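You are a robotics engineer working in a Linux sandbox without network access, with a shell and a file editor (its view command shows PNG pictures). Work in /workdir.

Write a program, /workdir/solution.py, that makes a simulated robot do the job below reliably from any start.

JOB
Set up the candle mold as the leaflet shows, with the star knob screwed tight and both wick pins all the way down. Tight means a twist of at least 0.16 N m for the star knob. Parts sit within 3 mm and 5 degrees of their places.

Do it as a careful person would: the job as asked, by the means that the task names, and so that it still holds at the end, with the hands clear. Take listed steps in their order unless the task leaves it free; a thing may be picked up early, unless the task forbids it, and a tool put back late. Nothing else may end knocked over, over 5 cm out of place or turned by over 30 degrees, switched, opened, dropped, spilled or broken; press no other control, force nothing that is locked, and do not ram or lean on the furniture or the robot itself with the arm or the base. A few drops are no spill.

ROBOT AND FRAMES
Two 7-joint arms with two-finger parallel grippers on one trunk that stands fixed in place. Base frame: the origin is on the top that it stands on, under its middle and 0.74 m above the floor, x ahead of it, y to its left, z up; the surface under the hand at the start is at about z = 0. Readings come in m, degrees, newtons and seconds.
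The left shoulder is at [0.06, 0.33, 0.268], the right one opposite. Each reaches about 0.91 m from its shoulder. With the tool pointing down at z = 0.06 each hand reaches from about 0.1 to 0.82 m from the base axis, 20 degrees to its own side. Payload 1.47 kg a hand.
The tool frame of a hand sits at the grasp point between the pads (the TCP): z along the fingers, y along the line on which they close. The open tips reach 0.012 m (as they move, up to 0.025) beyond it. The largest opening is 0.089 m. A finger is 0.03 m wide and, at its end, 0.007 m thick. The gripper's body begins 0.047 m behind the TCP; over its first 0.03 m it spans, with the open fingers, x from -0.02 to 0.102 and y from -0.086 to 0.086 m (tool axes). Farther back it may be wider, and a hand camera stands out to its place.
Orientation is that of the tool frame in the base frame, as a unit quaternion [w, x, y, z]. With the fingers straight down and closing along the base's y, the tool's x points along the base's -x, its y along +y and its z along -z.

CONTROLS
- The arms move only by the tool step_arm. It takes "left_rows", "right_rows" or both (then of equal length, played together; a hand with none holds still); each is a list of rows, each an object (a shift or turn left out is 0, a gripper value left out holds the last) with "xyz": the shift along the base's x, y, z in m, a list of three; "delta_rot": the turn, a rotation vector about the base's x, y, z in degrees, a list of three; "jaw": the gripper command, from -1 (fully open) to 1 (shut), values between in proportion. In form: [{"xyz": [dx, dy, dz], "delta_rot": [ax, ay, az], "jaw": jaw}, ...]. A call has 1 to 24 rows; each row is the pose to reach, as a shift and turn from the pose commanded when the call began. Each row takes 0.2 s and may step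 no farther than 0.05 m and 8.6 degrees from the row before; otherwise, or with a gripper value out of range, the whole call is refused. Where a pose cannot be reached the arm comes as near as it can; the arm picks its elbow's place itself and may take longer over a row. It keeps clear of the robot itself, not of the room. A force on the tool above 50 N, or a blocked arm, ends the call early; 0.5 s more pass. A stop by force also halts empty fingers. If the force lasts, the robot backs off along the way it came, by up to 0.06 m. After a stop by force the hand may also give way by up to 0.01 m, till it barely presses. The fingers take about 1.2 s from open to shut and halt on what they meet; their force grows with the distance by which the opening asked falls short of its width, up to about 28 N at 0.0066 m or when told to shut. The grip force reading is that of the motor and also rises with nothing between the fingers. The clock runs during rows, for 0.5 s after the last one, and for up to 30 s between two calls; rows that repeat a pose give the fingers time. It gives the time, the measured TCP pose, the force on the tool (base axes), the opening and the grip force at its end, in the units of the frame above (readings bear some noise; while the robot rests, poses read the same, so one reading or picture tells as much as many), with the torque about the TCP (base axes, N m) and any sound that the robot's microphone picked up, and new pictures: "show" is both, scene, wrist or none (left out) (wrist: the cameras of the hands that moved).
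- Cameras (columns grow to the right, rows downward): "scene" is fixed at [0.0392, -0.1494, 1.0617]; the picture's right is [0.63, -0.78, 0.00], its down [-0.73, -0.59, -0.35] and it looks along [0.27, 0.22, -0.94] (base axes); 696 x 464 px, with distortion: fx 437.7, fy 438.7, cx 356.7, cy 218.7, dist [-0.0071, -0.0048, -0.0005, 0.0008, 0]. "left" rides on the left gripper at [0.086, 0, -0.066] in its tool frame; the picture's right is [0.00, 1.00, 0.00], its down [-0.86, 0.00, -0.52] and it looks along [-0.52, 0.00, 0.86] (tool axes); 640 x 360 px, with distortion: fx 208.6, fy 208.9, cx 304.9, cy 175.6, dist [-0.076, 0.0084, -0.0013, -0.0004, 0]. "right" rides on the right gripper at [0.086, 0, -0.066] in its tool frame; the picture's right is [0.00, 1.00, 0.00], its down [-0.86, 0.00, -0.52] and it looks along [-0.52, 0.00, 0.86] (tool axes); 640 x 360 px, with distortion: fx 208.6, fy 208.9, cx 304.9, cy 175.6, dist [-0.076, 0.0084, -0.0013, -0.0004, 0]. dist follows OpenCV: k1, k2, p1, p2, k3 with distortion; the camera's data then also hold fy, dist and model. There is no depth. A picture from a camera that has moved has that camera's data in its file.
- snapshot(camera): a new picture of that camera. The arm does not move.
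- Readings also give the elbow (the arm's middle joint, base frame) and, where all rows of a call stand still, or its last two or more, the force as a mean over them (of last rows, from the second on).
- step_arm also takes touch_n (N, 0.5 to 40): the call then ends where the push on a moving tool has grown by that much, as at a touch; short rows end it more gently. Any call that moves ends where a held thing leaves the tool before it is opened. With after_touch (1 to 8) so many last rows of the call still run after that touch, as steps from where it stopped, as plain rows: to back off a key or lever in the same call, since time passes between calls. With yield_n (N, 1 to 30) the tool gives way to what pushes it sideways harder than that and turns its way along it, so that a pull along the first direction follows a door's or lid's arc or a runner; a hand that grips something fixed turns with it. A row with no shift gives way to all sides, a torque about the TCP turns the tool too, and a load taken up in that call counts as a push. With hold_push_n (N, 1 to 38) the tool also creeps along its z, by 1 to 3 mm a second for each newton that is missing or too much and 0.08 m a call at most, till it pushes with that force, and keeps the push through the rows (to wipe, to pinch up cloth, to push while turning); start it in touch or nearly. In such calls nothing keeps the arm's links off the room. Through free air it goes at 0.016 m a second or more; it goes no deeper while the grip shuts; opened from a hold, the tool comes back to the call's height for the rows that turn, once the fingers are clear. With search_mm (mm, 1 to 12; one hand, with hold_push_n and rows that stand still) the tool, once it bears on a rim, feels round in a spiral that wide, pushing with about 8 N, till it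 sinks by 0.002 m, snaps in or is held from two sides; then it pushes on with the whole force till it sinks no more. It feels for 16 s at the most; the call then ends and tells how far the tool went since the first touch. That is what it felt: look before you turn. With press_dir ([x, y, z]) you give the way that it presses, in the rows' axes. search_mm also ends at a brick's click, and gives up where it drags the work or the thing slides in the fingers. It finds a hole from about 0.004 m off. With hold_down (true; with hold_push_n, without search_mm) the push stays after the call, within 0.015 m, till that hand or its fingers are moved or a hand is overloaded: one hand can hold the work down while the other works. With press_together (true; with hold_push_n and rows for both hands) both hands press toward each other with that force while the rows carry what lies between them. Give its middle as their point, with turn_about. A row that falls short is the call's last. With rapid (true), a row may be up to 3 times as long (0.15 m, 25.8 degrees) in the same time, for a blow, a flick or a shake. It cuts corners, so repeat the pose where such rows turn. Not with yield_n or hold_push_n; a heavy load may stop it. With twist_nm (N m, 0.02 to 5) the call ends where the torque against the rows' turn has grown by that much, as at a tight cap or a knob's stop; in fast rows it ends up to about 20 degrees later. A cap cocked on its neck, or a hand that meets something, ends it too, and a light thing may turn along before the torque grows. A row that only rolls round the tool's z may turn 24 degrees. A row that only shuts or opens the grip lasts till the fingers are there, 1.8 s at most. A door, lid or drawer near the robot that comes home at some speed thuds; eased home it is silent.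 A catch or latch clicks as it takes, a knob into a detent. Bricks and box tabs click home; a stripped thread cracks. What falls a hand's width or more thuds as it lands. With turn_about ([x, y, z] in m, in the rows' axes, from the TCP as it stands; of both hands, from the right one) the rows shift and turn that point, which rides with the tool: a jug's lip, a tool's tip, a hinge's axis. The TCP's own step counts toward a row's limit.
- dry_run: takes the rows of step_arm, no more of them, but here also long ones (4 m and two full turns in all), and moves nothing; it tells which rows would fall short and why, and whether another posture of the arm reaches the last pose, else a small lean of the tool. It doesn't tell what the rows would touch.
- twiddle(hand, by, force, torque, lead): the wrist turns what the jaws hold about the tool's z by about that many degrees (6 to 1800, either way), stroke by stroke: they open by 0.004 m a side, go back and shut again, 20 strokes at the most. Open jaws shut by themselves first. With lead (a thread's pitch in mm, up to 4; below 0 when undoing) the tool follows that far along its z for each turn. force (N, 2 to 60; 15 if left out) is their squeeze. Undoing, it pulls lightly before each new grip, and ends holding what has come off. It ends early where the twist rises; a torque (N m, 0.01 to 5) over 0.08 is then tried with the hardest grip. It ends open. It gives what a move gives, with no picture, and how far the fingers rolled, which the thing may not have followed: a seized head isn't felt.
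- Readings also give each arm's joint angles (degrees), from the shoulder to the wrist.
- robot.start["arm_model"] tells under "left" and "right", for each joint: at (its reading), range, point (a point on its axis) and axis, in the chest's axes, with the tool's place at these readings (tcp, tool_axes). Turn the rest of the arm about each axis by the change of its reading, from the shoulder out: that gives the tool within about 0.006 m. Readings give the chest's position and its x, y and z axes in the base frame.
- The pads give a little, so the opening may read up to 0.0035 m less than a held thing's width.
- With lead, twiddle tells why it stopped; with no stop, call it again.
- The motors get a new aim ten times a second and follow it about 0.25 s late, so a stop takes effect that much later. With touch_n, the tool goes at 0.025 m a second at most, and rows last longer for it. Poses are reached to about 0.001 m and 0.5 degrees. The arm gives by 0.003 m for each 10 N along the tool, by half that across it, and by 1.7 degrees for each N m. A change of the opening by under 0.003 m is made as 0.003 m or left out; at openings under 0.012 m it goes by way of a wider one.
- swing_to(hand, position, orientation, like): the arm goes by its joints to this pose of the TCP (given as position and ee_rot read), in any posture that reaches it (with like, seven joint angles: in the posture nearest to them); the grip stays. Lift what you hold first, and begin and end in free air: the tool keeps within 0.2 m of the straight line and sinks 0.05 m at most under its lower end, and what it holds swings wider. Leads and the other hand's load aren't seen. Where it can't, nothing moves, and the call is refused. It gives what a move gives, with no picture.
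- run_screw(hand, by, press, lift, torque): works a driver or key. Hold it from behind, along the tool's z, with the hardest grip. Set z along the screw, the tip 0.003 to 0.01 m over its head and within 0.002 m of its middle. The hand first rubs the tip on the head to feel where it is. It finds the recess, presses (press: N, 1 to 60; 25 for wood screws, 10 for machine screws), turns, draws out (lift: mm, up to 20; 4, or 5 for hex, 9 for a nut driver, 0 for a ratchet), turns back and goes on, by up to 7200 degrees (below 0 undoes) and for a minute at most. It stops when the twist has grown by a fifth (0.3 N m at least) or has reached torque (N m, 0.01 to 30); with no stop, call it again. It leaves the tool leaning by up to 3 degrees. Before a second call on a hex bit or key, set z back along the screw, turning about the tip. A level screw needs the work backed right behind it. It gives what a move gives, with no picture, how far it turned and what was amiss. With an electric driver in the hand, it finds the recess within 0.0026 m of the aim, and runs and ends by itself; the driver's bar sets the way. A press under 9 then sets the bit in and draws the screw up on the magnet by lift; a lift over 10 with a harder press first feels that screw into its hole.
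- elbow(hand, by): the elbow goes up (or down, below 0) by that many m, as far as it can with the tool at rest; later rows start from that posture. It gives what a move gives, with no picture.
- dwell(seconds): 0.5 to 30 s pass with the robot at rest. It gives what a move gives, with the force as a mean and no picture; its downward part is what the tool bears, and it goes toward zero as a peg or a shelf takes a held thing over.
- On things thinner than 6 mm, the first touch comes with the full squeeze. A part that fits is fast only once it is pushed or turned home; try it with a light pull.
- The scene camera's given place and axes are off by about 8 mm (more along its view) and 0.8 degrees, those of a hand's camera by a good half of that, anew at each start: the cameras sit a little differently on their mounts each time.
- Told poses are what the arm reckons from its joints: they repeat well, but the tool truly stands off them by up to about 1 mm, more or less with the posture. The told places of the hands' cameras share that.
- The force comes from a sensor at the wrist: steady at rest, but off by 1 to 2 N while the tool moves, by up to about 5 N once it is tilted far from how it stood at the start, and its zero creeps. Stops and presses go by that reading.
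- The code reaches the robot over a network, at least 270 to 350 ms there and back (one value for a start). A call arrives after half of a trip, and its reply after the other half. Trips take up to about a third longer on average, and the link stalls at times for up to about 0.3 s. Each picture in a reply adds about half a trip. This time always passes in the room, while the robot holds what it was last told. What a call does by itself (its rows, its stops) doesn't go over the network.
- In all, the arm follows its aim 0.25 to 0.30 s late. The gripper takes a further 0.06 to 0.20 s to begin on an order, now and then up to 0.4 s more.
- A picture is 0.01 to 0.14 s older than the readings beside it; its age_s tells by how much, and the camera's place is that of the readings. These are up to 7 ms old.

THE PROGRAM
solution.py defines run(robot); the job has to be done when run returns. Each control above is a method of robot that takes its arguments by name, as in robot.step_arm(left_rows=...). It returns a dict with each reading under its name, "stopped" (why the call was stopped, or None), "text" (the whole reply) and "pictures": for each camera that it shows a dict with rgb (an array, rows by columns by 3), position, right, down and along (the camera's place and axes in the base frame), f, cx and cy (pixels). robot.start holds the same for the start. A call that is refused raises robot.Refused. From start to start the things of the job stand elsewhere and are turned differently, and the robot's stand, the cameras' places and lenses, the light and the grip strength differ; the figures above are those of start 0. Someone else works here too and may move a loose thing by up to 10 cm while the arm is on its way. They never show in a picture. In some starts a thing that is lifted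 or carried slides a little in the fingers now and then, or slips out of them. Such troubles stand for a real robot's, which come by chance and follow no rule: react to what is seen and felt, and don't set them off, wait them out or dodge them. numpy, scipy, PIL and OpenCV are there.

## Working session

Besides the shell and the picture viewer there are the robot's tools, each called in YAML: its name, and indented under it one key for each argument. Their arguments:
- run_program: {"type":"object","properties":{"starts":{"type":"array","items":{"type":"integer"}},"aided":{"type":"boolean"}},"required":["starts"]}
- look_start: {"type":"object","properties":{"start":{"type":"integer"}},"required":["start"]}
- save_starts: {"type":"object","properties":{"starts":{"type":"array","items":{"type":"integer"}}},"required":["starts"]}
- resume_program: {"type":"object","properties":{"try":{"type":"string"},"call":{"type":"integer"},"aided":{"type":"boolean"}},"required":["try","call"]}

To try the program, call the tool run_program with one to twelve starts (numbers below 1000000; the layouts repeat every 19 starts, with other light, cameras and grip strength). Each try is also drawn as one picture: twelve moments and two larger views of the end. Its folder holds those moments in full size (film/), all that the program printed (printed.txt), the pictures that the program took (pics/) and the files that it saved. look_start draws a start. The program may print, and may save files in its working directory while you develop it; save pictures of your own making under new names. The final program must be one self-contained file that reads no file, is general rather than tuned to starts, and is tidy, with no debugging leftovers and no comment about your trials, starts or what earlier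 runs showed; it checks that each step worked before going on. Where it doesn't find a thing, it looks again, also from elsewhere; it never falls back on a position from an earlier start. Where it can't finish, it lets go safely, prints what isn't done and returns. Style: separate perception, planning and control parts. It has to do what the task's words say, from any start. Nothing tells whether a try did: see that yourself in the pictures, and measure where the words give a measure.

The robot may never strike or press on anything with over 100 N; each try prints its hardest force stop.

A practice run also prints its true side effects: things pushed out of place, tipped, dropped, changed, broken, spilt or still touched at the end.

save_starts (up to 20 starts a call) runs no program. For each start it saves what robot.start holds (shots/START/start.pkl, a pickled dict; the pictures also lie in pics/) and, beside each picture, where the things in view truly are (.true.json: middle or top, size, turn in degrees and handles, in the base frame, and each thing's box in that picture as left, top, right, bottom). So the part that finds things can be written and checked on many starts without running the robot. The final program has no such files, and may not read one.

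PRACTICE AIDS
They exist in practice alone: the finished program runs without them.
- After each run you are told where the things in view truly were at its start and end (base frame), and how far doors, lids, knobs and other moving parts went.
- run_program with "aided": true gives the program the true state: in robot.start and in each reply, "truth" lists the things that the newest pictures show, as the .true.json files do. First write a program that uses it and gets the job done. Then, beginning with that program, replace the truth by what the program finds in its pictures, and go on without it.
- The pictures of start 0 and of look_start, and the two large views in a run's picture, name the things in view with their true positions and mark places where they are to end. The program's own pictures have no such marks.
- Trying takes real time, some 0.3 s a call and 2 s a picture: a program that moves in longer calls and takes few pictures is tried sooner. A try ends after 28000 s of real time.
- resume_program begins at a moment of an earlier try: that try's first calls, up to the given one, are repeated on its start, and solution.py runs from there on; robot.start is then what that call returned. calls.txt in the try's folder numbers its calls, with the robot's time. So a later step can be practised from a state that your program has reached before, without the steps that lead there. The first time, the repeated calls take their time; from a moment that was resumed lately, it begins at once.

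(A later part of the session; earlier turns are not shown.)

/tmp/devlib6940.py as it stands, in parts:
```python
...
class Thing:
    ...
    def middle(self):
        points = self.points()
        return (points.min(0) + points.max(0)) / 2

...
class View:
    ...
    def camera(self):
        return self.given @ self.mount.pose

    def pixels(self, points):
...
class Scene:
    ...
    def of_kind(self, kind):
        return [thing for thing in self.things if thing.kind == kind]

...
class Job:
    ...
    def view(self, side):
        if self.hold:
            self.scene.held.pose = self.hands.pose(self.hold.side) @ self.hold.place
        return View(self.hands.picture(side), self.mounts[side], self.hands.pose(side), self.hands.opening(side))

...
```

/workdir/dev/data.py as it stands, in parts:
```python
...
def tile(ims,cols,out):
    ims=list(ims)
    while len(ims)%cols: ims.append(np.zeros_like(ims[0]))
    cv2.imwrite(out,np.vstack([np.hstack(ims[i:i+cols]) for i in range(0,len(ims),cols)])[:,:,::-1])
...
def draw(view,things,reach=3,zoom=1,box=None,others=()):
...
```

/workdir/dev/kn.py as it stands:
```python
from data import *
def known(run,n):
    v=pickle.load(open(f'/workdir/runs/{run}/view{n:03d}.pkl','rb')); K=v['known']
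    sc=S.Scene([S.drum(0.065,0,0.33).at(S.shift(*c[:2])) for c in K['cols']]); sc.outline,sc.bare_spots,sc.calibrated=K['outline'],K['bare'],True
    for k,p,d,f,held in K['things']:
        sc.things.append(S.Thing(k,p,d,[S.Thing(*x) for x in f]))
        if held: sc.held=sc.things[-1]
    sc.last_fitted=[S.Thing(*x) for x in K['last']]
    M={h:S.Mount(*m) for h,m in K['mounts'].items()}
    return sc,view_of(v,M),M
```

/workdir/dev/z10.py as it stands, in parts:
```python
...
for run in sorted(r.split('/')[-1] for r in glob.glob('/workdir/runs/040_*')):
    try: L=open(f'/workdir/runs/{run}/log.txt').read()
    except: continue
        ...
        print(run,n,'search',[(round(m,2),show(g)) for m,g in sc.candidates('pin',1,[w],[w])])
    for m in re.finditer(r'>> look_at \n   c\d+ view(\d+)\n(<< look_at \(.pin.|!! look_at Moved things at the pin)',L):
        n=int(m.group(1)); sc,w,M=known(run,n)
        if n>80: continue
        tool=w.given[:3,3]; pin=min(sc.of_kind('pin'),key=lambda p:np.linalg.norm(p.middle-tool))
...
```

run_program:
  starts: [184,185,186,187,188,189,190,191,192,193,194,195]

```text
start 184: the program ran to its end; ended at 622 s after 268 calls; force stops 0; side effects: none; picture: runs/041_start184/film.png
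truly, at the start (base frame, m): mold base middle [0.487, -0.044, 0.062], turned -22.0 degrees; mold seal middle [0.317, -0.095, 0.018], turned 0.0 degrees; mold tube middle [0.23, -0.035, 0.052], turned 0.0 degrees; wick pin middle [0.319, -0.027, 0.07], turned 0.0 degrees; mold seal middle [0.708, -0.127, 0.018], turned 100.0 degrees; mold tube middle [0.711, 0.034, 0.052], turned 6.0 degrees; wick pin middle [0.681, -0.029, 0.07], turned 0.0 degrees; mold yoke middle [0.275, 0.032, 0.018], turned 0.0 degrees; star knob middle [0.822, 0.026, 0.014], turned 127.0 degrees; candle mold leaflet middle [0.581, 0.185, 0.133], turned 0.0 degrees; yoke board middle [0.275, -0.04, 0.025], turned 0.0 degrees; star knob board middle [0.725, -0.04, 0.025], turned 0.0 degrees
truly, at the end (base frame, m): mold base middle [0.482, -0.04, 0.062], turned -22.0 degrees; mold seal middle [0.441, -0.023, 0.019], turned 34.0 degrees; mold tube middle [0.524, -0.056, 0.062], turned 42.0 degrees; wick pin middle [0.524, -0.056, 0.08], turned 38.0 degrees; mold seal middle [0.524, -0.056, 0.019], turned -170.0 degrees; mold tube middle [0.441, -0.023, 0.062], turned 34.0 degrees; wick pin middle [0.441, -0.023, 0.08], turned -26.0 degrees; mold yoke middle [0.482, -0.04, 0.108], turned -22.0 degrees; star knob middle [0.482, -0.04, 0.128], turned 87.0 degrees
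drops {'knob0': 1, 'pin1': 1}
At the knob: the knob slipped out.
At the pin: the pin slipped out.
The mold is set up.
se:r0 se:l0 tu:l0 tu:l10 yo:l0 kn:r105* kn:r0 kn:l0 pi:l0 pi:r0 cpu 54

start 185: the program ran to its end; ended at 684 s after 277 calls; force stops 0; side effects: none; picture: runs/041_start185/film.png
truly, at the start (base frame, m): mold base middle [0.251, 0.115, 0.062], turned -73.0 degrees; mold seal middle [0.205, 0.283, 0.018], turned -90.0 degrees; mold tube middle [0.265, 0.37, 0.052], turned -90.0 degrees; wick pin middle [0.273, 0.281, 0.07], turned -90.0 degrees; mold seal middle [0.158, -0.104, 0.016], turned -31.0 degrees; mold tube middle [0.418, -0.203, 0.024], turned -100.0 degrees; wick pin middle [0.271, -0.081, 0.07], turned -90.0 degrees; mold yoke middle [0.332, 0.325, 0.018], turned -90.0 degrees; star knob middle [0.265, -0.193, 0.021], turned -7.0 degrees; candle mold leaflet middle [0.492, 0.151, 0.133], turned -85.0 degrees; star knob board middle [0.26, -0.125, 0.025], turned -90.0 degrees; yoke board middle [0.26, 0.325, 0.025], turned -90.0 degrees
truly, at the end (base frame, m): mold base middle [0.248, 0.123, 0.062], turned -73.0 degrees; mold seal middle [0.261, 0.08, 0.019], turned -104.0 degrees; mold tube middle [0.235, 0.165, 0.062], turned -86.0 degrees; wick pin middle [0.261, 0.08, 0.08], turned -7.0 degrees; mold seal middle [0.235, 0.165, 0.019], turned 64.0 degrees; mold tube middle [0.261, 0.08, 0.062], turned 131.0 degrees; wick pin middle [0.235, 0.166, 0.08], turned -37.0 degrees; mold yoke middle [0.248, 0.123, 0.108], turned -72.0 degrees; star knob middle [0.248, 0.123, 0.128], turned -85.0 degrees
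drops {'knob0': 2, 'pin1': 2}
At the knob: the left arm was stopped on its way: stopped (left hand): the held thing left the tool; the commanded pose is now the measured one.
At the knob: the knob slipped out.
At the pin: the pin slipped out.
The mold is set up.
se:l0 se:l40 tu:r10 tu:r-30 yo:r0 kn:l0 kn:l-40* kn:l0 kn:l0 pi:l0 pi:r0 cpu 132

start 186: the program ran to its end; ended at 610 s after 237 calls; force stops 0; side effects: none; picture: runs/041_start186/film.png
truly, at the start (base frame, m): mold base middle [0.25, 0.124, 0.062], turned -84.0 degrees; mold seal middle [0.205, 0.283, 0.018], turned -90.0 degrees; mold tube middle [0.265, 0.37, 0.052], turned -90.0 degrees; wick pin middle [0.273, 0.281, 0.07], turned -90.0 degrees; mold seal middle [0.156, -0.143, 0.016], turned -137.0 degrees; mold tube middle [0.338, -0.263, 0.024], turned 3.0 degrees; wick pin middle [0.271, -0.081, 0.07], turned -90.0 degrees; mold yoke middle [0.332, 0.325, 0.018], turned -90.0 degrees; star knob middle [0.261, -0.199, 0.021], turned -120.0 degrees; candle mold leaflet middle [0.497, 0.131, 0.133], turned -89.0 degrees; star knob board middle [0.26, -0.125, 0.025], turned -90.0 degrees; yoke board middle [0.26, 0.325, 0.025], turned -90.0 degrees
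truly, at the end (base frame, m): mold base middle [0.244, 0.13, 0.062], turned -87.0 degrees; mold seal middle [0.246, 0.086, 0.019], turned -117.0 degrees; mold tube middle [0.241, 0.175, 0.062], turned -120.0 degrees; wick pin middle [0.241, 0.175, 0.08], turned -45.0 degrees; mold tube middle [0.246, 0.086, 0.062], turned 119.0 degrees; wick pin middle [0.246, 0.086, 0.08], turned -9.0 degrees; mold yoke middle [0.244, 0.13, 0.108], turned -87.0 degrees; star knob middle [0.244, 0.13, 0.128], turned -162.0 degrees
drops {'yoke0': 2, 'knob0': 1}
At the yoke: the yoke slipped out.
At the knob: the knob slipped out.
At the knob: things at the base are not as they were.
The mold is set up.
se:l10 se:l40 tu:r10 tu:r60 yo:r0 kn:l0 kn:l0 pi:l0 pi:r0 cpu 90

start 187: the program ran to its end; ended at 542 s after 252 calls; force stops 0; side effects: mold knob on the floor; picture: runs/041_start187/film.png
truly, at the start (base frame, m): mold base middle [0.492, 0.036, 0.062], turned -178.0 degrees; mold seal middle [0.683, 0.095, 0.018], turned 180.0 degrees; mold tube middle [0.77, 0.035, 0.052], turned 180.0 degrees; wick pin middle [0.681, 0.027, 0.07], turned 180.0 degrees; mold seal middle [0.297, 0.144, 0.015], turned 101.0 degrees; mold tube middle [0.263, 0.054, 0.052], turned 125.0 degrees; wick pin middle [0.319, 0.029, 0.07], turned -180.0 degrees; mold yoke middle [0.725, -0.032, 0.018], turned 180.0 degrees; star knob middle [0.203, -0.026, 0.021], turned -68.0 degrees; star knob board middle [0.275, 0.04, 0.025], turned 180.0 degrees; candle mold leaflet middle [0.606, -0.19, 0.133], turned 176.0 degrees; yoke board middle [0.725, 0.04, 0.025], turned 180.0 degrees
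truly, at the end (base frame, m): mold base middle [0.492, 0.036, 0.062], turned -178.0 degrees; mold seal middle [0.448, 0.034, 0.019], turned -166.0 degrees; mold tube middle [0.537, 0.037, 0.063], turned -178.0 degrees; wick pin middle [0.681, 0.027, 0.07], turned 180.0 degrees; mold seal middle [0.537, 0.037, 0.019], turned 152.0 degrees; mold tube middle [0.447, 0.034, 0.063], turned 141.0 degrees; wick pin middle [0.319, 0.029, 0.07], turned 180.0 degrees; mold yoke middle [0.492, 0.036, 0.108], turned -178.0 degrees
drops {'yoke0': 2, 'knob0': 1, 'pin-1': 2}
At the yoke: the yoke slipped out.
At the knob: the knob slipped out.
At the knob: no knob was found.
At the knob: no knob was found.
At the knob: no knob was found.
At the knob: no knob was found.
Not done: a knob is not fitted, a pin is not fitted, a pin is not fitted, the knob is not tight.
se:l10 se:r10 tu:l0 tu:l20 yo:r10 kn:l0 cpu 68

start 188: the program ran to its end; ended at 523 s after 263 calls; force stops 0; side effects: none; picture: runs/041_start188/film.png
truly, at the start (base frame, m): mold base middle [0.475, -0.052, 0.062], turned -2.0 degrees; mold seal middle [0.317, -0.095, 0.018], turned 0.0 degrees; mold tube middle [0.23, -0.035, 0.052], turned 0.0 degrees; wick pin middle [0.319, -0.027, 0.07], turned 0.0 degrees; mold seal middle [0.683, -0.095, 0.018], turned 0.0 degrees; mold tube middle [0.874, -0.002, 0.024], turned -85.0 degrees; wick pin middle [0.681, -0.027, 0.07], turned 0.0 degrees; mold yoke middle [0.275, 0.032, 0.018], turned 0.0 degrees; star knob middle [0.75, -0.069, 0.021], turned -73.0 degrees; candle mold leaflet middle [0.551, 0.185, 0.133], turned 4.0 degrees; yoke board middle [0.275, -0.04, 0.025], turned 0.0 degrees
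truly, at the end (base frame, m): mold base middle [0.473, -0.056, 0.062], turned -2.0 degrees; mold seal middle [0.517, -0.058, 0.019], turned -116.0 degrees; mold tube middle [0.429, -0.054, 0.063], turned 32.0 degrees; wick pin middle [0.319, -0.027, 0.07], turned 0.0 degrees; mold seal middle [0.428, -0.054, 0.019], turned -59.0 degrees; mold tube middle [0.517, -0.057, 0.063], turned -78.0 degrees; wick pin middle [0.681, -0.027, 0.07], turned 0.0 degrees; mold yoke middle [0.476, -0.217, 0.009], turned -130.0 degrees; star knob middle [0.75, -0.069, 0.021], turned -73.0 degrees
drops {'yoke0': 1, 'knob0': 1}
At the tube: things at the tube are not as they were.
At the yoke: the yoke slipped out.
At the yoke: no yoke was found.
At the yoke: things at the yoke are not as they were.
At the yoke: no way was found to take the yoke.
At the yoke: no yoke was found.
At the yoke: things at the yoke are not as they were.
At the yoke: the yoke does not go in.
Not done: a yoke is not fitted, a knob is not fitted, a pin is not fitted, a pin is not fitted, the knob is not tight.
se:r0 se:l0 tu:l0 tu:r-50 tu:r-60 yo:r0 yo:r10 yo:r10 yo:r0 cpu 221

start 189: the program ran to its end; ended at 676 s after 266 calls; force stops 0; side effects: none; picture: runs/041_start189/film.png
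truly, at the start (base frame, m): mold base middle [0.256, 0.129, 0.062], turned -80.0 degrees; mold seal middle [0.205, 0.283, 0.018], turned -90.0 degrees; mold tube middle [0.265, 0.37, 0.052], turned -90.0 degrees; wick pin middle [0.273, 0.281, 0.07], turned -90.0 degrees; mold seal middle [0.161, -0.202, 0.018], turned -91.0 degrees; mold tube middle [0.285, -0.209, 0.052], turned 106.0 degrees; wick pin middle [0.267, -0.098, 0.07], turned -92.0 degrees; mold yoke middle [0.332, 0.325, 0.018], turned -90.0 degrees; star knob middle [0.377, -0.106, 0.016], turned 104.0 degrees; candle mold leaflet middle [0.532, 0.073, 0.133], turned -85.0 degrees; star knob board middle [0.255, -0.142, 0.025], turned -92.0 degrees; yoke board middle [0.26, 0.325, 0.025], turned -90.0 degrees
truly, at the end (base frame, m): mold base middle [0.25, 0.134, 0.062], turned -80.0 degrees; mold seal middle [0.258, 0.091, 0.019], turned -63.0 degrees; mold tube middle [0.258, 0.091, 0.062], turned -70.0 degrees; wick pin middle [0.258, 0.091, 0.08], turned -25.0 degrees; mold seal middle [0.243, 0.179, 0.019], turned -39.0 degrees; mold tube middle [0.242, 0.179, 0.062], turned 120.0 degrees; wick pin middle [0.242, 0.179, 0.08], turned -45.0 degrees; mold yoke middle [0.25, 0.135, 0.108], turned -80.0 degrees; star knob middle [0.25, 0.134, 0.128], turned -30.0 degrees
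drops {'yoke0': 1, 'knob0': 1, 'pin-1': 1}
At the yoke: the yoke slipped out.
At the knob: the knob slipped out.
At the pin: the pin slipped out.
The mold is set up.
se:l20 se:l-30 tu:l0 tu:r10 yo:r0 kn:l-75* kn:r60* kn:l0 kn:l0 pi:r0 pi:r0 cpu 126

start 190: the program ran to its end; ended at 620 s after 242 calls; force stops 0; side effects: none; picture: runs/041_start190/film.png
truly, at the start (base frame, m): mold base middle [0.261, 0.128, 0.062], turned -85.0 degrees; mold seal middle [0.205, 0.283, 0.018], turned -90.0 degrees; mold tube middle [0.265, 0.37, 0.052], turned -90.0 degrees; wick pin middle [0.273, 0.281, 0.07], turned -90.0 degrees; mold seal middle [0.201, -0.083, 0.018], turned -90.0 degrees; mold tube middle [0.382, -0.258, 0.025], turned 7.0 degrees; wick pin middle [0.269, -0.081, 0.07], turned -90.0 degrees; mold yoke middle [0.332, 0.325, 0.018], turned -90.0 degrees; star knob middle [0.19, -0.202, 0.021], turned 169.0 degrees; candle mold leaflet middle [0.532, 0.119, 0.133], turned -82.0 degrees; yoke board middle [0.26, 0.325, 0.025], turned -90.0 degrees; star knob board middle [0.257, -0.125, 0.025], turned -90.0 degrees
truly, at the end (base frame, m): mold base middle [0.258, 0.135, 0.062], turned -86.0 degrees; mold seal middle [0.261, 0.091, 0.019], turned -44.0 degrees; mold tube middle [0.255, 0.18, 0.062], turned -75.0 degrees; wick pin middle [0.255, 0.18, 0.08], turned -29.0 degrees; mold seal middle [0.256, 0.18, 0.019], turned -124.0 degrees; mold tube middle [0.261, 0.091, 0.062], turned 41.0 degrees; wick pin middle [0.261, 0.091, 0.08], turned 128.0 degrees; mold yoke middle [0.258, 0.136, 0.108], turned -86.0 degrees; star knob middle [0.258, 0.135, 0.128], turned 151.0 degrees
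drops {'yoke0': 2, 'knob0': 2, 'pin1': 1}
At the yoke: the yoke slipped out.
At the knob: the knob slipped out.
At the pin: the pin slipped out.
The mold is set up.
se:l0 se:l-40 tu:r10 tu:r60 yo:r0 kn:r0 kn:l0 pi:r0 pi:l0 cpu 73

start 191: the program ran to its end; ended at 684 s after 277 calls; force stops 0; side effects: none; picture: runs/041_start191/film.png
truly, at the start (base frame, m): mold base middle [0.509, 0.045, 0.062], turned -179.0 degrees; mold seal middle [0.683, 0.095, 0.018], turned 180.0 degrees; mold tube middle [0.77, 0.035, 0.052], turned 180.0 degrees; wick pin middle [0.681, 0.027, 0.07], turned 180.0 degrees; mold seal middle [0.31, 0.101, 0.018], turned 179.0 degrees; mold tube middle [0.211, 0.101, 0.052], turned 158.0 degrees; wick pin middle [0.311, 0.033, 0.07], turned 179.0 degrees; mold yoke middle [0.725, -0.032, 0.018], turned 180.0 degrees; star knob middle [0.213, -0.003, 0.021], turned -21.0 degrees; candle mold leaflet middle [0.596, -0.202, 0.133], turned 171.0 degrees; star knob board middle [0.267, 0.047, 0.025], turned 179.0 degrees
truly, at the end (base frame, m): mold base middle [0.509, 0.046, 0.062], turned -179.0 degrees; mold seal middle [0.464, 0.045, 0.019], turned -166.0 degrees; mold tube middle [0.464, 0.045, 0.062], turned 176.0 degrees; wick pin middle [0.555, 0.047, 0.08], turned -124.0 degrees; mold seal middle [0.554, 0.047, 0.019], turned -134.0 degrees; mold tube middle [0.554, 0.047, 0.062], turned -127.0 degrees; wick pin middle [0.464, 0.045, 0.08], turned 133.0 degrees; mold yoke middle [0.509, 0.046, 0.108], turned -178.0 degrees; star knob middle [0.509, 0.046, 0.128], turned -70.0 degrees
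drops {'knob0': 1, 'pin-1': 1}
At the knob: the knob slipped out.
At the pin: the pin slipped out.
The mold is set up.
se:r0 se:l10 tu:l0 tu:l20 yo:r10 kn:l0 kn:r150* kn:l60* kn:l0 pi:l0 pi:l0 cpu 113

start 192: the program ran to its end; ended at 645 s after 315 calls; force stops 0; side effects: none; picture: runs/041_start192/film.png
truly, at the start (base frame, m): mold base middle [0.493, -0.043, 0.062], turned 7.0 degrees; mold seal middle [0.317, -0.095, 0.018], turned 0.0 degrees; mold tube middle [0.23, -0.035, 0.052], turned 0.0 degrees; wick pin middle [0.319, -0.027, 0.07], turned 0.0 degrees; mold seal middle [0.7, 0.029, 0.018], turned 94.0 degrees; mold tube middle [0.778, -0.114, 0.052], turned -131.0 degrees; wick pin middle [0.681, -0.025, 0.07], turned -5.0 degrees; mold yoke middle [0.275, 0.032, 0.018], turned 0.0 degrees; star knob middle [0.764, 0.008, 0.021], turned 58.0 degrees; candle mold leaflet middle [0.544, 0.224, 0.133], turned -11.0 degrees; star knob board middle [0.724, -0.04, 0.025], turned -5.0 degrees; yoke board middle [0.275, -0.04, 0.025], turned 0.0 degrees
truly, at the end (base frame, m): mold base middle [0.493, -0.043, 0.062], turned 7.0 degrees; mold seal middle [0.449, -0.048, 0.019], turned 51.0 degrees; mold tube middle [0.449, -0.048, 0.063], turned 22.0 degrees; wick pin middle [0.319, -0.027, 0.07], turned 0.0 degrees; mold seal middle [0.538, -0.037, 0.019], turned 18.0 degrees; mold tube middle [0.538, -0.037, 0.063], turned -160.0 degrees; wick pin middle [0.681, -0.025, 0.07], turned -5.0 degrees; mold yoke middle [0.494, -0.043, 0.108], turned 7.0 degrees; star knob middle [0.479, -0.046, 0.133], turned 45.0 degrees
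drops {'knob0': 1, 'pin1': 1}
At the knob: the knob slipped out.
At the knob: things at the knob are not as they were.
At the knob: things at the knob are not as they were.
At the knob: things at the knob are not as they were.
At the knob: things at the knob are not as they were.
At the knob: things at the knob are not as they were.
At the knob: things at the knob are not as they were.
At the knob: things at the knob are not as they were.
At the knob: things at the knob are not as they were.
At the knob: things at the knob are not as they were.
At the knob: things at the knob are not as they were.
At the knob: things at the knob are not as they were.
At the knob: things at the knob are not as they were.
At the knob: the knob slipped out.
At the knob: no knob was found.
Not done: a knob is not fitted, a pin is not fitted, a pin is not fitted, the knob is not tight.
se:l0 se:l10 tu:l0 tu:r10 yo:r0 kn:l20* kn:l0 kn:r0 kn:r40* kn:r0 kn:r-120* kn:r0 kn:r20* kn:r60* kn:r-120* kn:r0 kn:l50* kn:r0 kn:r30* kn:r0 cpu 126

start 193: the program ran to its end; ended at 760 s after 298 calls; force stops 0; side effects: none; picture: runs/041_start193/film.png
truly, at the start (base frame, m): mold base middle [0.48, -0.043, 0.062], turned 2.0 degrees; mold seal middle [0.267, -0.095, 0.018], turned 0.0 degrees; mold tube middle [0.18, -0.035, 0.052], turned 0.0 degrees; wick pin middle [0.269, -0.027, 0.07], turned 0.0 degrees; mold seal middle [0.662, -0.084, 0.018], turned 120.0 degrees; mold tube middle [0.811, -0.157, 0.024], turned -129.0 degrees; wick pin middle [0.64, -0.028, 0.07], turned 0.0 degrees; mold yoke middle [0.225, 0.032, 0.018], turned 0.0 degrees; star knob middle [0.702, 0.044, 0.021], turned -121.0 degrees; candle mold leaflet middle [0.539, 0.223, 0.133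], turned -11.0 degrees; yoke board middle [0.225, -0.04, 0.025], turned 0.0 degrees; star knob board middle [0.684, -0.039, 0.025], turned 0.0 degrees
truly, at the end (base frame, m): mold base middle [0.473, -0.042, 0.062], turned 2.0 degrees; mold seal middle [0.428, -0.043, 0.019], turned 49.0 degrees; mold tube middle [0.429, -0.044, 0.062], turned 63.0 degrees; wick pin middle [0.428, -0.044, 0.08], turned 52.0 degrees; mold seal middle [0.517, -0.04, 0.019], turned -148.0 degrees; mold tube middle [0.518, -0.039, 0.062], turned -113.0 degrees; wick pin middle [0.568, -0.032, 0.057], turned -144.0 degrees; mold yoke middle [0.473, -0.042, 0.108], turned 3.0 degrees; star knob middle [0.473, -0.042, 0.128], turned 103.0 degrees
drops {'yoke0': 1, 'knob0': 1, 'pin1': 1}
At the tube: things at the tube are not as they were.
At the yoke: the yoke slipped out.
At the knob: the knob slipped out.
At the pin: the pin slipped out.
At the pin: no way was found to take the pin.
At the pin: no way was found to take the pin.
At the pin: no way was found to take the pin.
At the pin: no way was found to take the pin.
Not done: a pin is not fitted.
se:l0 se:r0 tu:l0 tu:r-45 tu:r-50 yo:r0 kn:l0 kn:l0 pi:l0 pi:l0 cpu 133

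start 194: the program ran to its end; ended at 481 s after 222 calls; force stops 0; side effects: none; picture: runs/041_start194/film.png
truly, at the start (base frame, m): mold base middle [0.48, -0.054, 0.062], turned -18.0 degrees; mold seal middle [0.317, -0.095, 0.018], turned 0.0 degrees; mold tube middle [0.23, -0.035, 0.052], turned 0.0 degrees; wick pin middle [0.319, -0.027, 0.07], turned 0.0 degrees; mold seal middle [0.712, -0.091, 0.018], turned 142.0 degrees; mold tube middle [0.846, 0.093, 0.025], turned -48.0 degrees; wick pin middle [0.681, -0.029, 0.07], turned 0.0 degrees; mold yoke middle [0.275, 0.032, 0.018], turned 0.0 degrees; star knob middle [0.691, 0.026, 0.021], turned -131.0 degrees; candle mold leaflet middle [0.565, 0.186, 0.133], turned -4.0 degrees; yoke board middle [0.275, -0.04, 0.025], turned 0.0 degrees
truly, at the end (base frame, m): mold base middle [0.48, -0.054, 0.062], turned -18.0 degrees; mold seal middle [0.438, -0.041, 0.019], turned 34.0 degrees; mold tube middle [0.523, -0.068, 0.063], turned -13.0 degrees; wick pin middle [0.319, -0.027, 0.07], turned 0.0 degrees; mold seal middle [0.523, -0.068, 0.019], turned 120.0 degrees; mold tube middle [0.438, -0.041, 0.063], turned 1.0 degrees; wick pin middle [0.681, -0.028, 0.07], turned 0.0 degrees; mold yoke middle [0.481, -0.054, 0.108], turned -17.0 degrees; star knob middle [0.463, -0.105, 0.016], turned 103.0 degrees
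drops {'yoke0': 2, 'knob0': 1, 'pin-1': 2}
At the yoke: the yoke slipped out.
At the knob: the knob slipped out.
At the knob: no way was found to take the knob.
At the knob: no way was found to take the knob.
At the knob: no way was found to take the knob.
At the knob: no way was found to take the knob.
Not done: a knob is not fitted, a pin is not fitted, a pin is not fitted, the knob is not tight.
se:r0 se:l0 tu:l0 tu:r-45 yo:r0 kn:l0 cpu 92

start 195: the program ran to its end; ended at 1247 s after 558 calls; force stops 0; side effects: none; picture: runs/041_start195/film.png
truly, at the start (base frame, m): mold base middle [0.52, 0.053, 0.062], turned -177.0 degrees; mold seal middle [0.683, 0.095, 0.018], turned 180.0 degrees; mold tube middle [0.77, 0.035, 0.052], turned 180.0 degrees; wick pin middle [0.681, 0.027, 0.07], turned 180.0 degrees; mold seal middle [0.317, 0.095, 0.018], turned 180.0 degrees; mold tube middle [0.224, 0.114, 0.052], turned 38.0 degrees; wick pin middle [0.319, 0.027, 0.07], turned 180.0 degrees; mold yoke middle [0.725, -0.032, 0.018], turned 180.0 degrees; star knob middle [0.243, -0.039, 0.021], turned -128.0 degrees; candle mold leaflet middle [0.581, -0.221, 0.133], turned 169.0 degrees; star knob board middle [0.275, 0.04, 0.025], turned 180.0 degrees
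truly, at the end (base frame, m): mold base middle [0.52, 0.053, 0.062], turned -177.0 degrees; mold seal middle [0.565, 0.055, 0.019], turned 86.0 degrees; mold tube middle [0.475, 0.051, 0.062], turned 121.0 degrees; wick pin middle [0.475, 0.051, 0.08], turned -121.0 degrees; mold seal middle [0.475, 0.051, 0.019], turned -130.0 degrees; mold tube middle [0.565, 0.055, 0.062], turned -141.0 degrees; wick pin middle [0.565, 0.055, 0.08], turned 125.0 degrees; mold yoke middle [0.52, 0.053, 0.108], turned -177.0 degrees; star knob middle [0.52, 0.053, 0.128], turned 75.0 degrees
drops {'yoke0': 1, 'knob0': 1}
At the tube: the left arm was stopped on its way: stopped (left hand): the held thing left the tool; the commanded pose is now the measured one.
At the tube: things at the tube are not as they were.
At the yoke: the yoke slipped out.
At the knob: the knob slipped out.
At the knob: things at the knob are not as they were.
At the knob: things at the knob are not as they were.
At the knob: things at the knob are not as they were.
At the knob: things at the knob are not as they were.
At the knob: things at the knob are not as they were.
At the knob: things at the knob are not as they were.
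At the knob: things at the knob are not as they were.
At the knob: things at the knob are not as they were.
At the knob: things at the knob are not as they were.
At the knob: things at the knob are not as they were.
At the knob: things at the knob are not as they were.
At the knob: things at the knob are not as they were.
At the knob: the fingers did not close on the knob as planned.
At the knob: things at the knob are not as they were.
At the knob: the knob slipped out.
The mold is set up.
se:l0 se:l10 tu:l0 tu:l20 tu:l0 tu:l50 yo:r15 kn:l0 kn:l0 kn:l0 kn:l-30* kn:l0 kn:l-30* kn:l0 kn:l-10* kn:l0 kn:l-30* kn:l0 kn:l165* kn:r150* kn:l0 kn:r-75* kn:l0 kn:r0 kn:r0 kn:l60* kn:r0 pi:l0 pi:l0 cpu 153
```

```bash
cd /workdir/runs; for s in 184 185 186 188 189 190 191 192 193 194 195; do echo "=== $s"; grep -A400 "## DROP" 041_start$s/log.txt | grep "## DROP\|<< search\|>> take\|^!! \(take\|deliver\|fetch\)" | cut -c1-190 | head -48; done
```

```text
=== 184
## DROP knob [487.7, -42.4, 190.9]
!! deliver Moved the knob slipped out
<< search [('base', [488.0, -44.0, 68.0], 0), ('knob', [488.0, -43.0, 134.0], 1), [('knob', 0)]]
>> take ('kn:l0', 0.5)
>> take ('pi:l0', 1.0)
>> take ('pi:r0', 1.2)
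## DROP pin [438.6, -22.5, 267.9]
!! deliver Moved the pin slipped out
<< search [('base', [482.0, -38.0, 68.0], 0), []]
=== 185
## DROP knob [250.0, 114.7, 172.6]
!! deliver Moved the knob slipped out
<< search [('base', [250.0, 115.0, 68.0], 0), ('knob', [251.0, 114.0, 134.0], 1), [('knob', 0)]]
>> take ('kn:l0', 0.6)
>> take ('pi:l0', 1.5)
>> take ('pi:r0', 1.5)
## DROP pin [261.4, 80.1, 265.7]
!! deliver Moved the pin slipped out
<< search [('base', [247.0, 123.0, 68.0], 0), []]
=== 186
## DROP yoke [249.4, 123.0, 155.6]
!! deliver Moved the yoke slipped out
<< search [('base', [250.0, 124.0, 68.0], 0), [('knob', 0)]]
>> take ('kn:l0', 1.1)
## DROP knob [249.5, 125.1, 188.7]
!! deliver Moved the knob slipped out
<< search [('base', [250.0, 124.0, 68.0], 0), ('knob', [250.0, 124.0, 134.0], 1), [('knob', 0)]]
>> take ('kn:l0', 0.5)
!! deliver Moved things at the base are not as they were
>> take ('pi:l0', 1.3)
>> take ('pi:r0', 1.4)
=== 188
## DROP yoke [475.3, -52.3, 174.1]
!! deliver Moved the yoke slipped out
<< search [('base', [476.0, -52.0, 68.0], 0), [('yoke', 0)]]
<< search [('base', [477.0, -53.0, 68.0], 0), ('yoke', [476.0, -49.0, 119.0], 6), [('yoke', 0)]]
>> take ('yo:r10', 2.9)
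!! take Moved things at the yoke are not as they were
!! fetch Stuck no way was found to take the yoke
<< search [('base', [476.0, -52.0, 68.0], 0), [('yoke', 0)]]
<< search [('base', [477.0, -53.0, 68.0], 0), ('yoke', [476.0, -49.0, 120.0], 6), [('yoke', 0)]]
>> take ('yo:r10', 2.7)
!! take Moved things at the yoke are not as they were
>> take ('yo:r0', 3.0)
!! deliver Trouble the yoke does not go in
=== 189
## DROP yoke [256.3, 129.2, 175.0]
!! deliver Moved the yoke slipped out
<< search [('base', [256.0, 129.0, 68.0], 0), [('knob', 0)]]
>> take ('kn:l-75*', 5.7)
<< search [('base', [256.0, 129.0, 68.0], 0), ('knob', [437.0, -219.0, 16.0], 91), [('knob', 0)]]
>> take ('kn:r60*', 9.9)
>> take ('kn:l0', 1.1)
## DROP knob [256.5, 128.8, 188.0]
!! deliver Moved the knob slipped out
<< search [('base', [256.0, 129.0, 68.0], 0), ('knob', [256.0, 128.0, 133.0], 2), [('knob', 0)]]
>> take ('kn:l0', 0.6)
>> take ('pi:r0', 1.4)
## DROP pin [241.7, 178.9, 269.6]
!! deliver Moved the pin slipped out
<< search [('base', [250.0, 134.0, 68.0], 0), ('pin', [274.0, 281.0, 70.0], 0), [('pin', 1)]]
>> take ('pi:r0', 1.2)
=== 190
## DROP yoke [261.1, 128.1, 157.2]
!! deliver Moved the yoke slipped out
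<< search [('base', [261.0, 127.0, 68.0], 0), [('knob', 0)]]
>> take ('kn:r0', 6.3)
## DROP knob [260.9, 127.5, 169.4]
!! deliver Moved the knob slipped out
<< search [('base', [261.0, 127.0, 68.0], 0), ('knob', [262.0, 127.0, 131.0], 1), [('knob', 0)]]
>> take ('kn:l0', 0.9)
>> take ('pi:r0', 1.4)
>> take ('pi:l0', 1.4)
## DROP pin [260.1, 88.8, 269.4]
!! deliver Moved the pin slipped out
<< search [('base', [259.0, 136.0, 68.0], 0), []]
=== 191
## DROP knob [508.8, 47.4, 187.5]
!! deliver Moved the knob slipped out
<< search [('base', [509.0, 45.0, 68.0], 0), ('knob', [638.0, -78.0, 11.0], 179), [('knob', 0)]]
>> take ('kn:r150*', 12.3)
<< search [('base', [510.0, 47.0, 68.0], 0), ('knob', [313.0, -271.0, 17.0], 53), [('knob', 0)]]
>> take ('kn:l60*', 9.4)
>> take ('kn:l0', 0.8)
>> take ('pi:l0', 1.1)
## DROP pin [552.5, 46.8, 268.9]
!! deliver Moved the pin slipped out
<< search [('base', [509.0, 46.0, 68.0], 0), ('pin', [311.0, 32.0, 70.0], 1), [('pin', 1)]]
>> take ('pi:l0', 1.1)
=== 192
## DROP knob [492.6, -42.0, 186.9]
!! deliver Moved the knob slipped out
<< search [('base', [494.0, -43.0, 68.0], 0), ('knob', [619.0, -156.0, 11.0], 0), [('knob', 0)]]
>> take ('kn:r0', 0.5)
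!! take Moved things at the knob are not as they were
>> take ('kn:r40*', 8.2)
!! take Moved things at the knob are not as they were
>> take ('kn:r0', 0.7)
!! take Moved things at the knob are not as they were
>> take ('kn:r-120*', 8.8)
!! take Moved things at the knob are not as they were
>> take ('kn:r0', 0.7)
!! take Moved things at the knob are not as they were
>> take ('kn:r20*', 6.2)
!! take Moved things at the knob are not as they were
>> take ('kn:r60*', 9.5)
!! take Moved things at the knob are not as they were
>> take ('kn:r-120*', 9.3)
!! take Moved things at the knob are not as they were
>> take ('kn:r0', 0.7)
!! take Moved things at the knob are not as they were
>> take ('kn:l50*', 8.6)
!! take Moved things at the knob are not as they were
>> take ('kn:r0', 0.7)
!! take Moved things at the knob are not as they were
>> take ('kn:r30*', 6.7)
!! take Moved things at the knob are not as they were
>> take ('kn:r0', 0.6)
!! deliver Moved the knob slipped out
<< search [('base', [494.0, -43.0, 68.0], 0), [('knob', 0)]]
=== 193
## DROP yoke [479.3, -44.1, 175.1]
!! deliver Moved the yoke slipped out
<< search [('base', [481.0, -44.0, 68.0], 0), [('knob', 0)]]
>> take ('kn:l0', 0.8)
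## DROP knob [479.6, -43.8, 189.0]
!! deliver Moved the knob slipped out
<< search [('base', [479.0, -44.0, 68.0], 0), ('knob', [480.0, -44.0, 134.0], 1), [('knob', 0)]]
>> take ('kn:l0', 0.2)
>> take ('pi:l0', 1.0)
>> take ('pi:l0', 1.1)
## DROP pin [516.5, -40.0, 268.3]
!! deliver Moved the pin slipped out
<< search [('base', [473.0, -42.0, 68.0], 0), ('pin', [533.0, -33.0, 7.0], 87), [('pin', 1)]]
!! fetch Stuck no way was found to take the pin
<< search [('base', [473.0, -41.0, 68.0], 0), ('pin', [615.0, 8.0, 7.0], 87), [('pin', 1)]]
!! fetch Stuck no way was found to take the pin
<< search [('base', [472.0, -42.0, 68.0], 0), ('pin', [541.0, -20.0, 7.0], 87), [('pin', 1)]]
!! fetch Stuck no way was found to take the pin
<< search [('base', [472.0, -42.0, 68.0], 0), ('pin', [613.0, 11.0, 7.0], 87), [('pin', 1)]]
!! fetch Stuck no way was found to take the pin
=== 194
## DROP yoke [481.2, -55.4, 157.4]
!! deliver Moved the yoke slipped out
<< search [('base', [481.0, -54.0, 68.0], 0), [('knob', 0)]]
>> take ('kn:l0', 0.9)
## DROP knob [481.3, -53.5, 188.7]
!! deliver Moved the knob slipped out
<< search [('base', [481.0, -55.0, 68.0], 0), ('knob', [463.0, -106.0, 16.0], 90), [('knob', 0)]]
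!! fetch Stuck no way was found to take the knob
<< search [('base', [481.0, -55.0, 68.0], 0), ('knob', [462.0, -106.0, 16.0], 90), [('knob', 0)]]
!! fetch Stuck no way was found to take the knob
<< search [('base', [480.0, -55.0, 68.0], 0), ('knob', [460.0, -105.0, 17.0], 52), [('knob', 0)]]
!! fetch Stuck no way was found to take the knob
<< search [('base', [480.0, -55.0, 68.0], 0), ('knob', [460.0, -105.0, 17.0], 51), [('knob', 0)]]
!! fetch Stuck no way was found to take the knob
=== 195
## DROP yoke [522.5, 53.7, 181.8]
!! deliver Moved the yoke slipped out
<< search [('base', [521.0, 54.0, 68.0], 0), [('knob', 0)]]
>> take ('kn:l0', 0.9)
## DROP knob [520.5, 54.9, 187.9]
!! deliver Moved the knob slipped out
<< search [('base', [519.0, 53.0, 68.0], 0), ('knob', [526.0, -33.0, 11.0], 0), [('knob', 0)]]
>> take ('kn:l0', 0.8)
!! take Moved things at the knob are not as they were
>> take ('kn:l0', 1.0)
!! take Moved things at the knob are not as they were
>> take ('kn:l-30*', 7.4)
!! take Moved things at the knob are not as they were
>> take ('kn:l0', 1.1)
!! take Moved things at the knob are not as they were
>> take ('kn:l-30*', 7.9)
!! take Moved things at the knob are not as they were
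>> take ('kn:l0', 1.2)
!! take Moved things at the knob are not as they were
>> take ('kn:l-10*', 5.4)
!! take Moved things at the knob are not as they were
>> take ('kn:l0', 1.2)
!! take Moved things at the knob are not as they were
>> take ('kn:l-30*', 7.8)
!! take Moved things at the knob are not as they were
>> take ('kn:l0', 1.1)
!! take Moved things at the knob are not as they were
>> take ('kn:l165*', 7.7)
<< search [('base', [519.0, 55.0, 68.0], 0), ('knob', [301.0, -201.0, 11.0], 178), [('knob', 0)]]
>> take ('kn:r150*', 11.8)
<< search [('base', [519.0, 55.0, 68.0], 0), ('knob', [271.0, -255.0, 11.0], 0), [('knob', 0)]]
>> take ('kn:l0', 0.8)
!! take Moved things at the knob are not as they were
>> take ('kn:r-75*', 10.2)
!! take Moved things at the knob are not as they were
>> take ('kn:l0', 0.8)
!! take Trouble the fingers did not close on the knob as planned
>> take ('kn:r0', 2.7)
!! take Moved things at the knob are not as they were
>> take ('kn:r0', 2.6)
```

```bash
cd /workdir/dev; cat > seq.py <<'E'
from kn import *
import re
run,kind=sys.argv[1:3]; ims=[]
for n in map(int,sys.argv[3:]):
    sc,w,M=known(run,n)
    try: sc2,_,_=known(run,n+1)
    except FileNotFoundError: sc2=sc
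    ps=sc2.of_kind(kind) or sc.of_kind(kind)
    p=ps[-1] if ps else sc.of_kind('base')[0]
    im=draw(w,[p],zoom=4,box=(p.middle,55,45)); cv2.putText(im,f'{n} {(p.middle*1000).round().astype(int).tolist()} {p.tilt:.0f}',(4,18),0,0.6,(255,255,0),2); ims.append(im)
tile(ims,4,'/tmp/b.png')
E
grep -A400 "## DROP knob" ../runs/041_start192/log.txt | grep -o "view[0-9]*" | tr '\n' ' '; echo;  grep -A800 "## DROP knob" ../runs/041_start195/log.txt | grep  "view[0-9]*\|>> take" | sed 's/ *c[0-9]* view//' | tr '\n' ' '; export OMP_NUM_THREADS=1; n=$(grep -A400 "## DROP knob" ../runs/041_start192/log.txt | grep -o "view[0-9]*" | head -1 | tr -d view); python3 seq.py 041_start192 knob $(seq $((n+1)) $((n+16)))
```

```text
view49 view50 view51 view52 view53 view54 view55 view56 view57 view58 view59 view60 view61 view62 view63 view64 view65 view66 view67 view68 view69 view70 view71 view72 view73 view74 view75 view76 view77 view78 view79 view80 view81 view82 view83 view84 view85 view86 view87 view88 view89 view90 view91 
53 54 >> take ('kn:l0', 0.8) 55 >> take ('kn:l0', 1.0) 56 57 >> take ('kn:l-30*', 7.4) 58 >> take ('kn:l0', 1.1) 59 60 >> take ('kn:l-30*', 7.9) 61 >> take ('kn:l0', 1.2) 62 63 >> take ('kn:l-10*', 5.4) 64 >> take ('kn:l0', 1.2) 65 66 >> take ('kn:l-30*', 7.8) 67 >> take ('kn:l0', 1.1) 68 >> take ('kn:l165*', 7.7) 69 70 71 72 73 >> take ('kn:r150*', 11.8) 74 75 76 77 78 >> take ('kn:l0', 0.8) 79 80 >> take ('kn:r-75*', 10.2) 81 >> take ('kn:l0', 0.8) 82 83 >> take ('kn:r0', 2.7) 84 >> take ('kn:r0', 2.6) 85 86 87 88 89 90 91 92 93 94 95 96 97 98 99 100 101 102 103 >> take ('kn:l60*', 8.6) 104 105 106 107 108 >> take ('kn:r0', 0.9) 109 110 111 112 113 114 >> take ('pi:l0', 1.3) 115 116 117 118 119 120 >> take ('pi:l0', 1.2) 121 122 123 124 125 126 
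```

View /tmp/b.png

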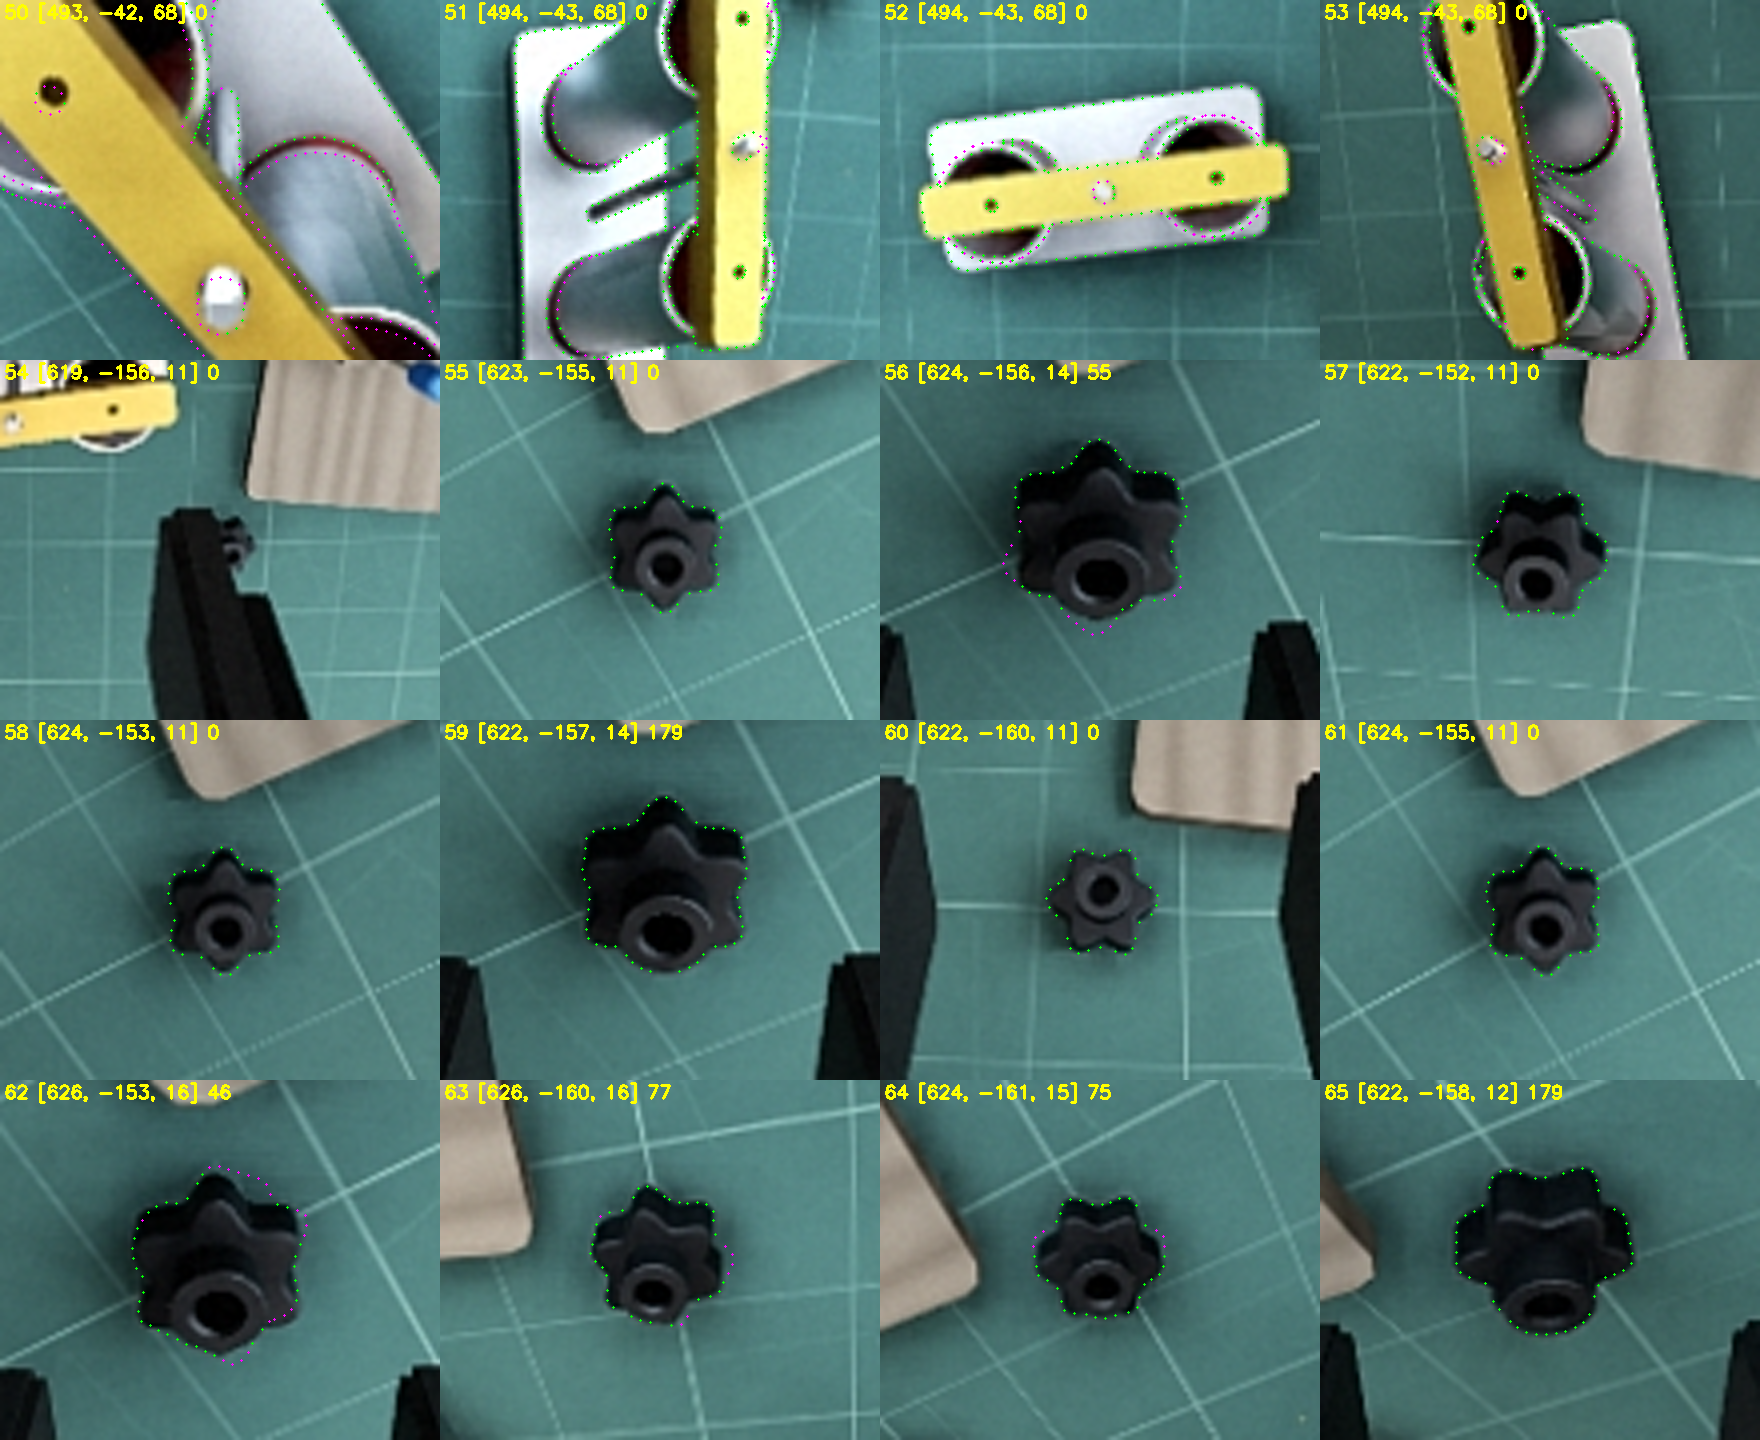

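```bash
cd /workdir/dev; cat > z11.py <<'E'
from kn import *
import re
ims=[];rows=[]
for run in sorted(r.split('/')[-1] for r in glob.glob('/workdir/runs/04[01]_*')):
    try: L=open(f'/workdir/runs/{run}/log.txt').read()
    except: continue
    for m in re.finditer(r'>> look_at \n   c\d+ view(\d+)\n(<< look_at \(.knob.|!! look_at Moved things at the knob)',L):
        n=int(m.group(1)); sc,w,M=known(run,n)
        try: sc2,_,_=known(run,n+1)
        except FileNotFoundError: continue
        if not sc2.of_kind('knob') or sc2.held: k=sc.of_kind('knob')[0]
        else: k=sc2.of_kind('knob')[0]
        rows.append((run,n))
        d=np.linalg.norm(w.camera[:3,3]-k.middle); z=max(2,int(round(d*22))); r=int(80/z)
        c=np.round(w.pixels(k.middle[None])[0]).astype(int); im=cv2.copyMakeBorder(w.rgb,60,60,60,60,0)[c[1]+60-r:c[1]+60+r,c[0]+60-r:c[0]+60+r]
        if im.size==0: im=np.zeros((9,9,3),np.uint8)
        im=cv2.resize(np.uint8(255*(im/255)**0.7),(128,128),interpolation=cv2.INTER_CUBIC); cv2.putText(im,f'{run[-3:]}/{n} {k.tilt:.0f}',(2,12),0,0.42,(255,255,0),1); ims.append(im)
print(len(ims)); tile(ims,14,'/tmp/b.png'); pickle.dump(rows,open('/tmp/knobrows.pkl','wb'))
E
OMP_NUM_THREADS=1 python3 z11.py
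```

```text
140
```

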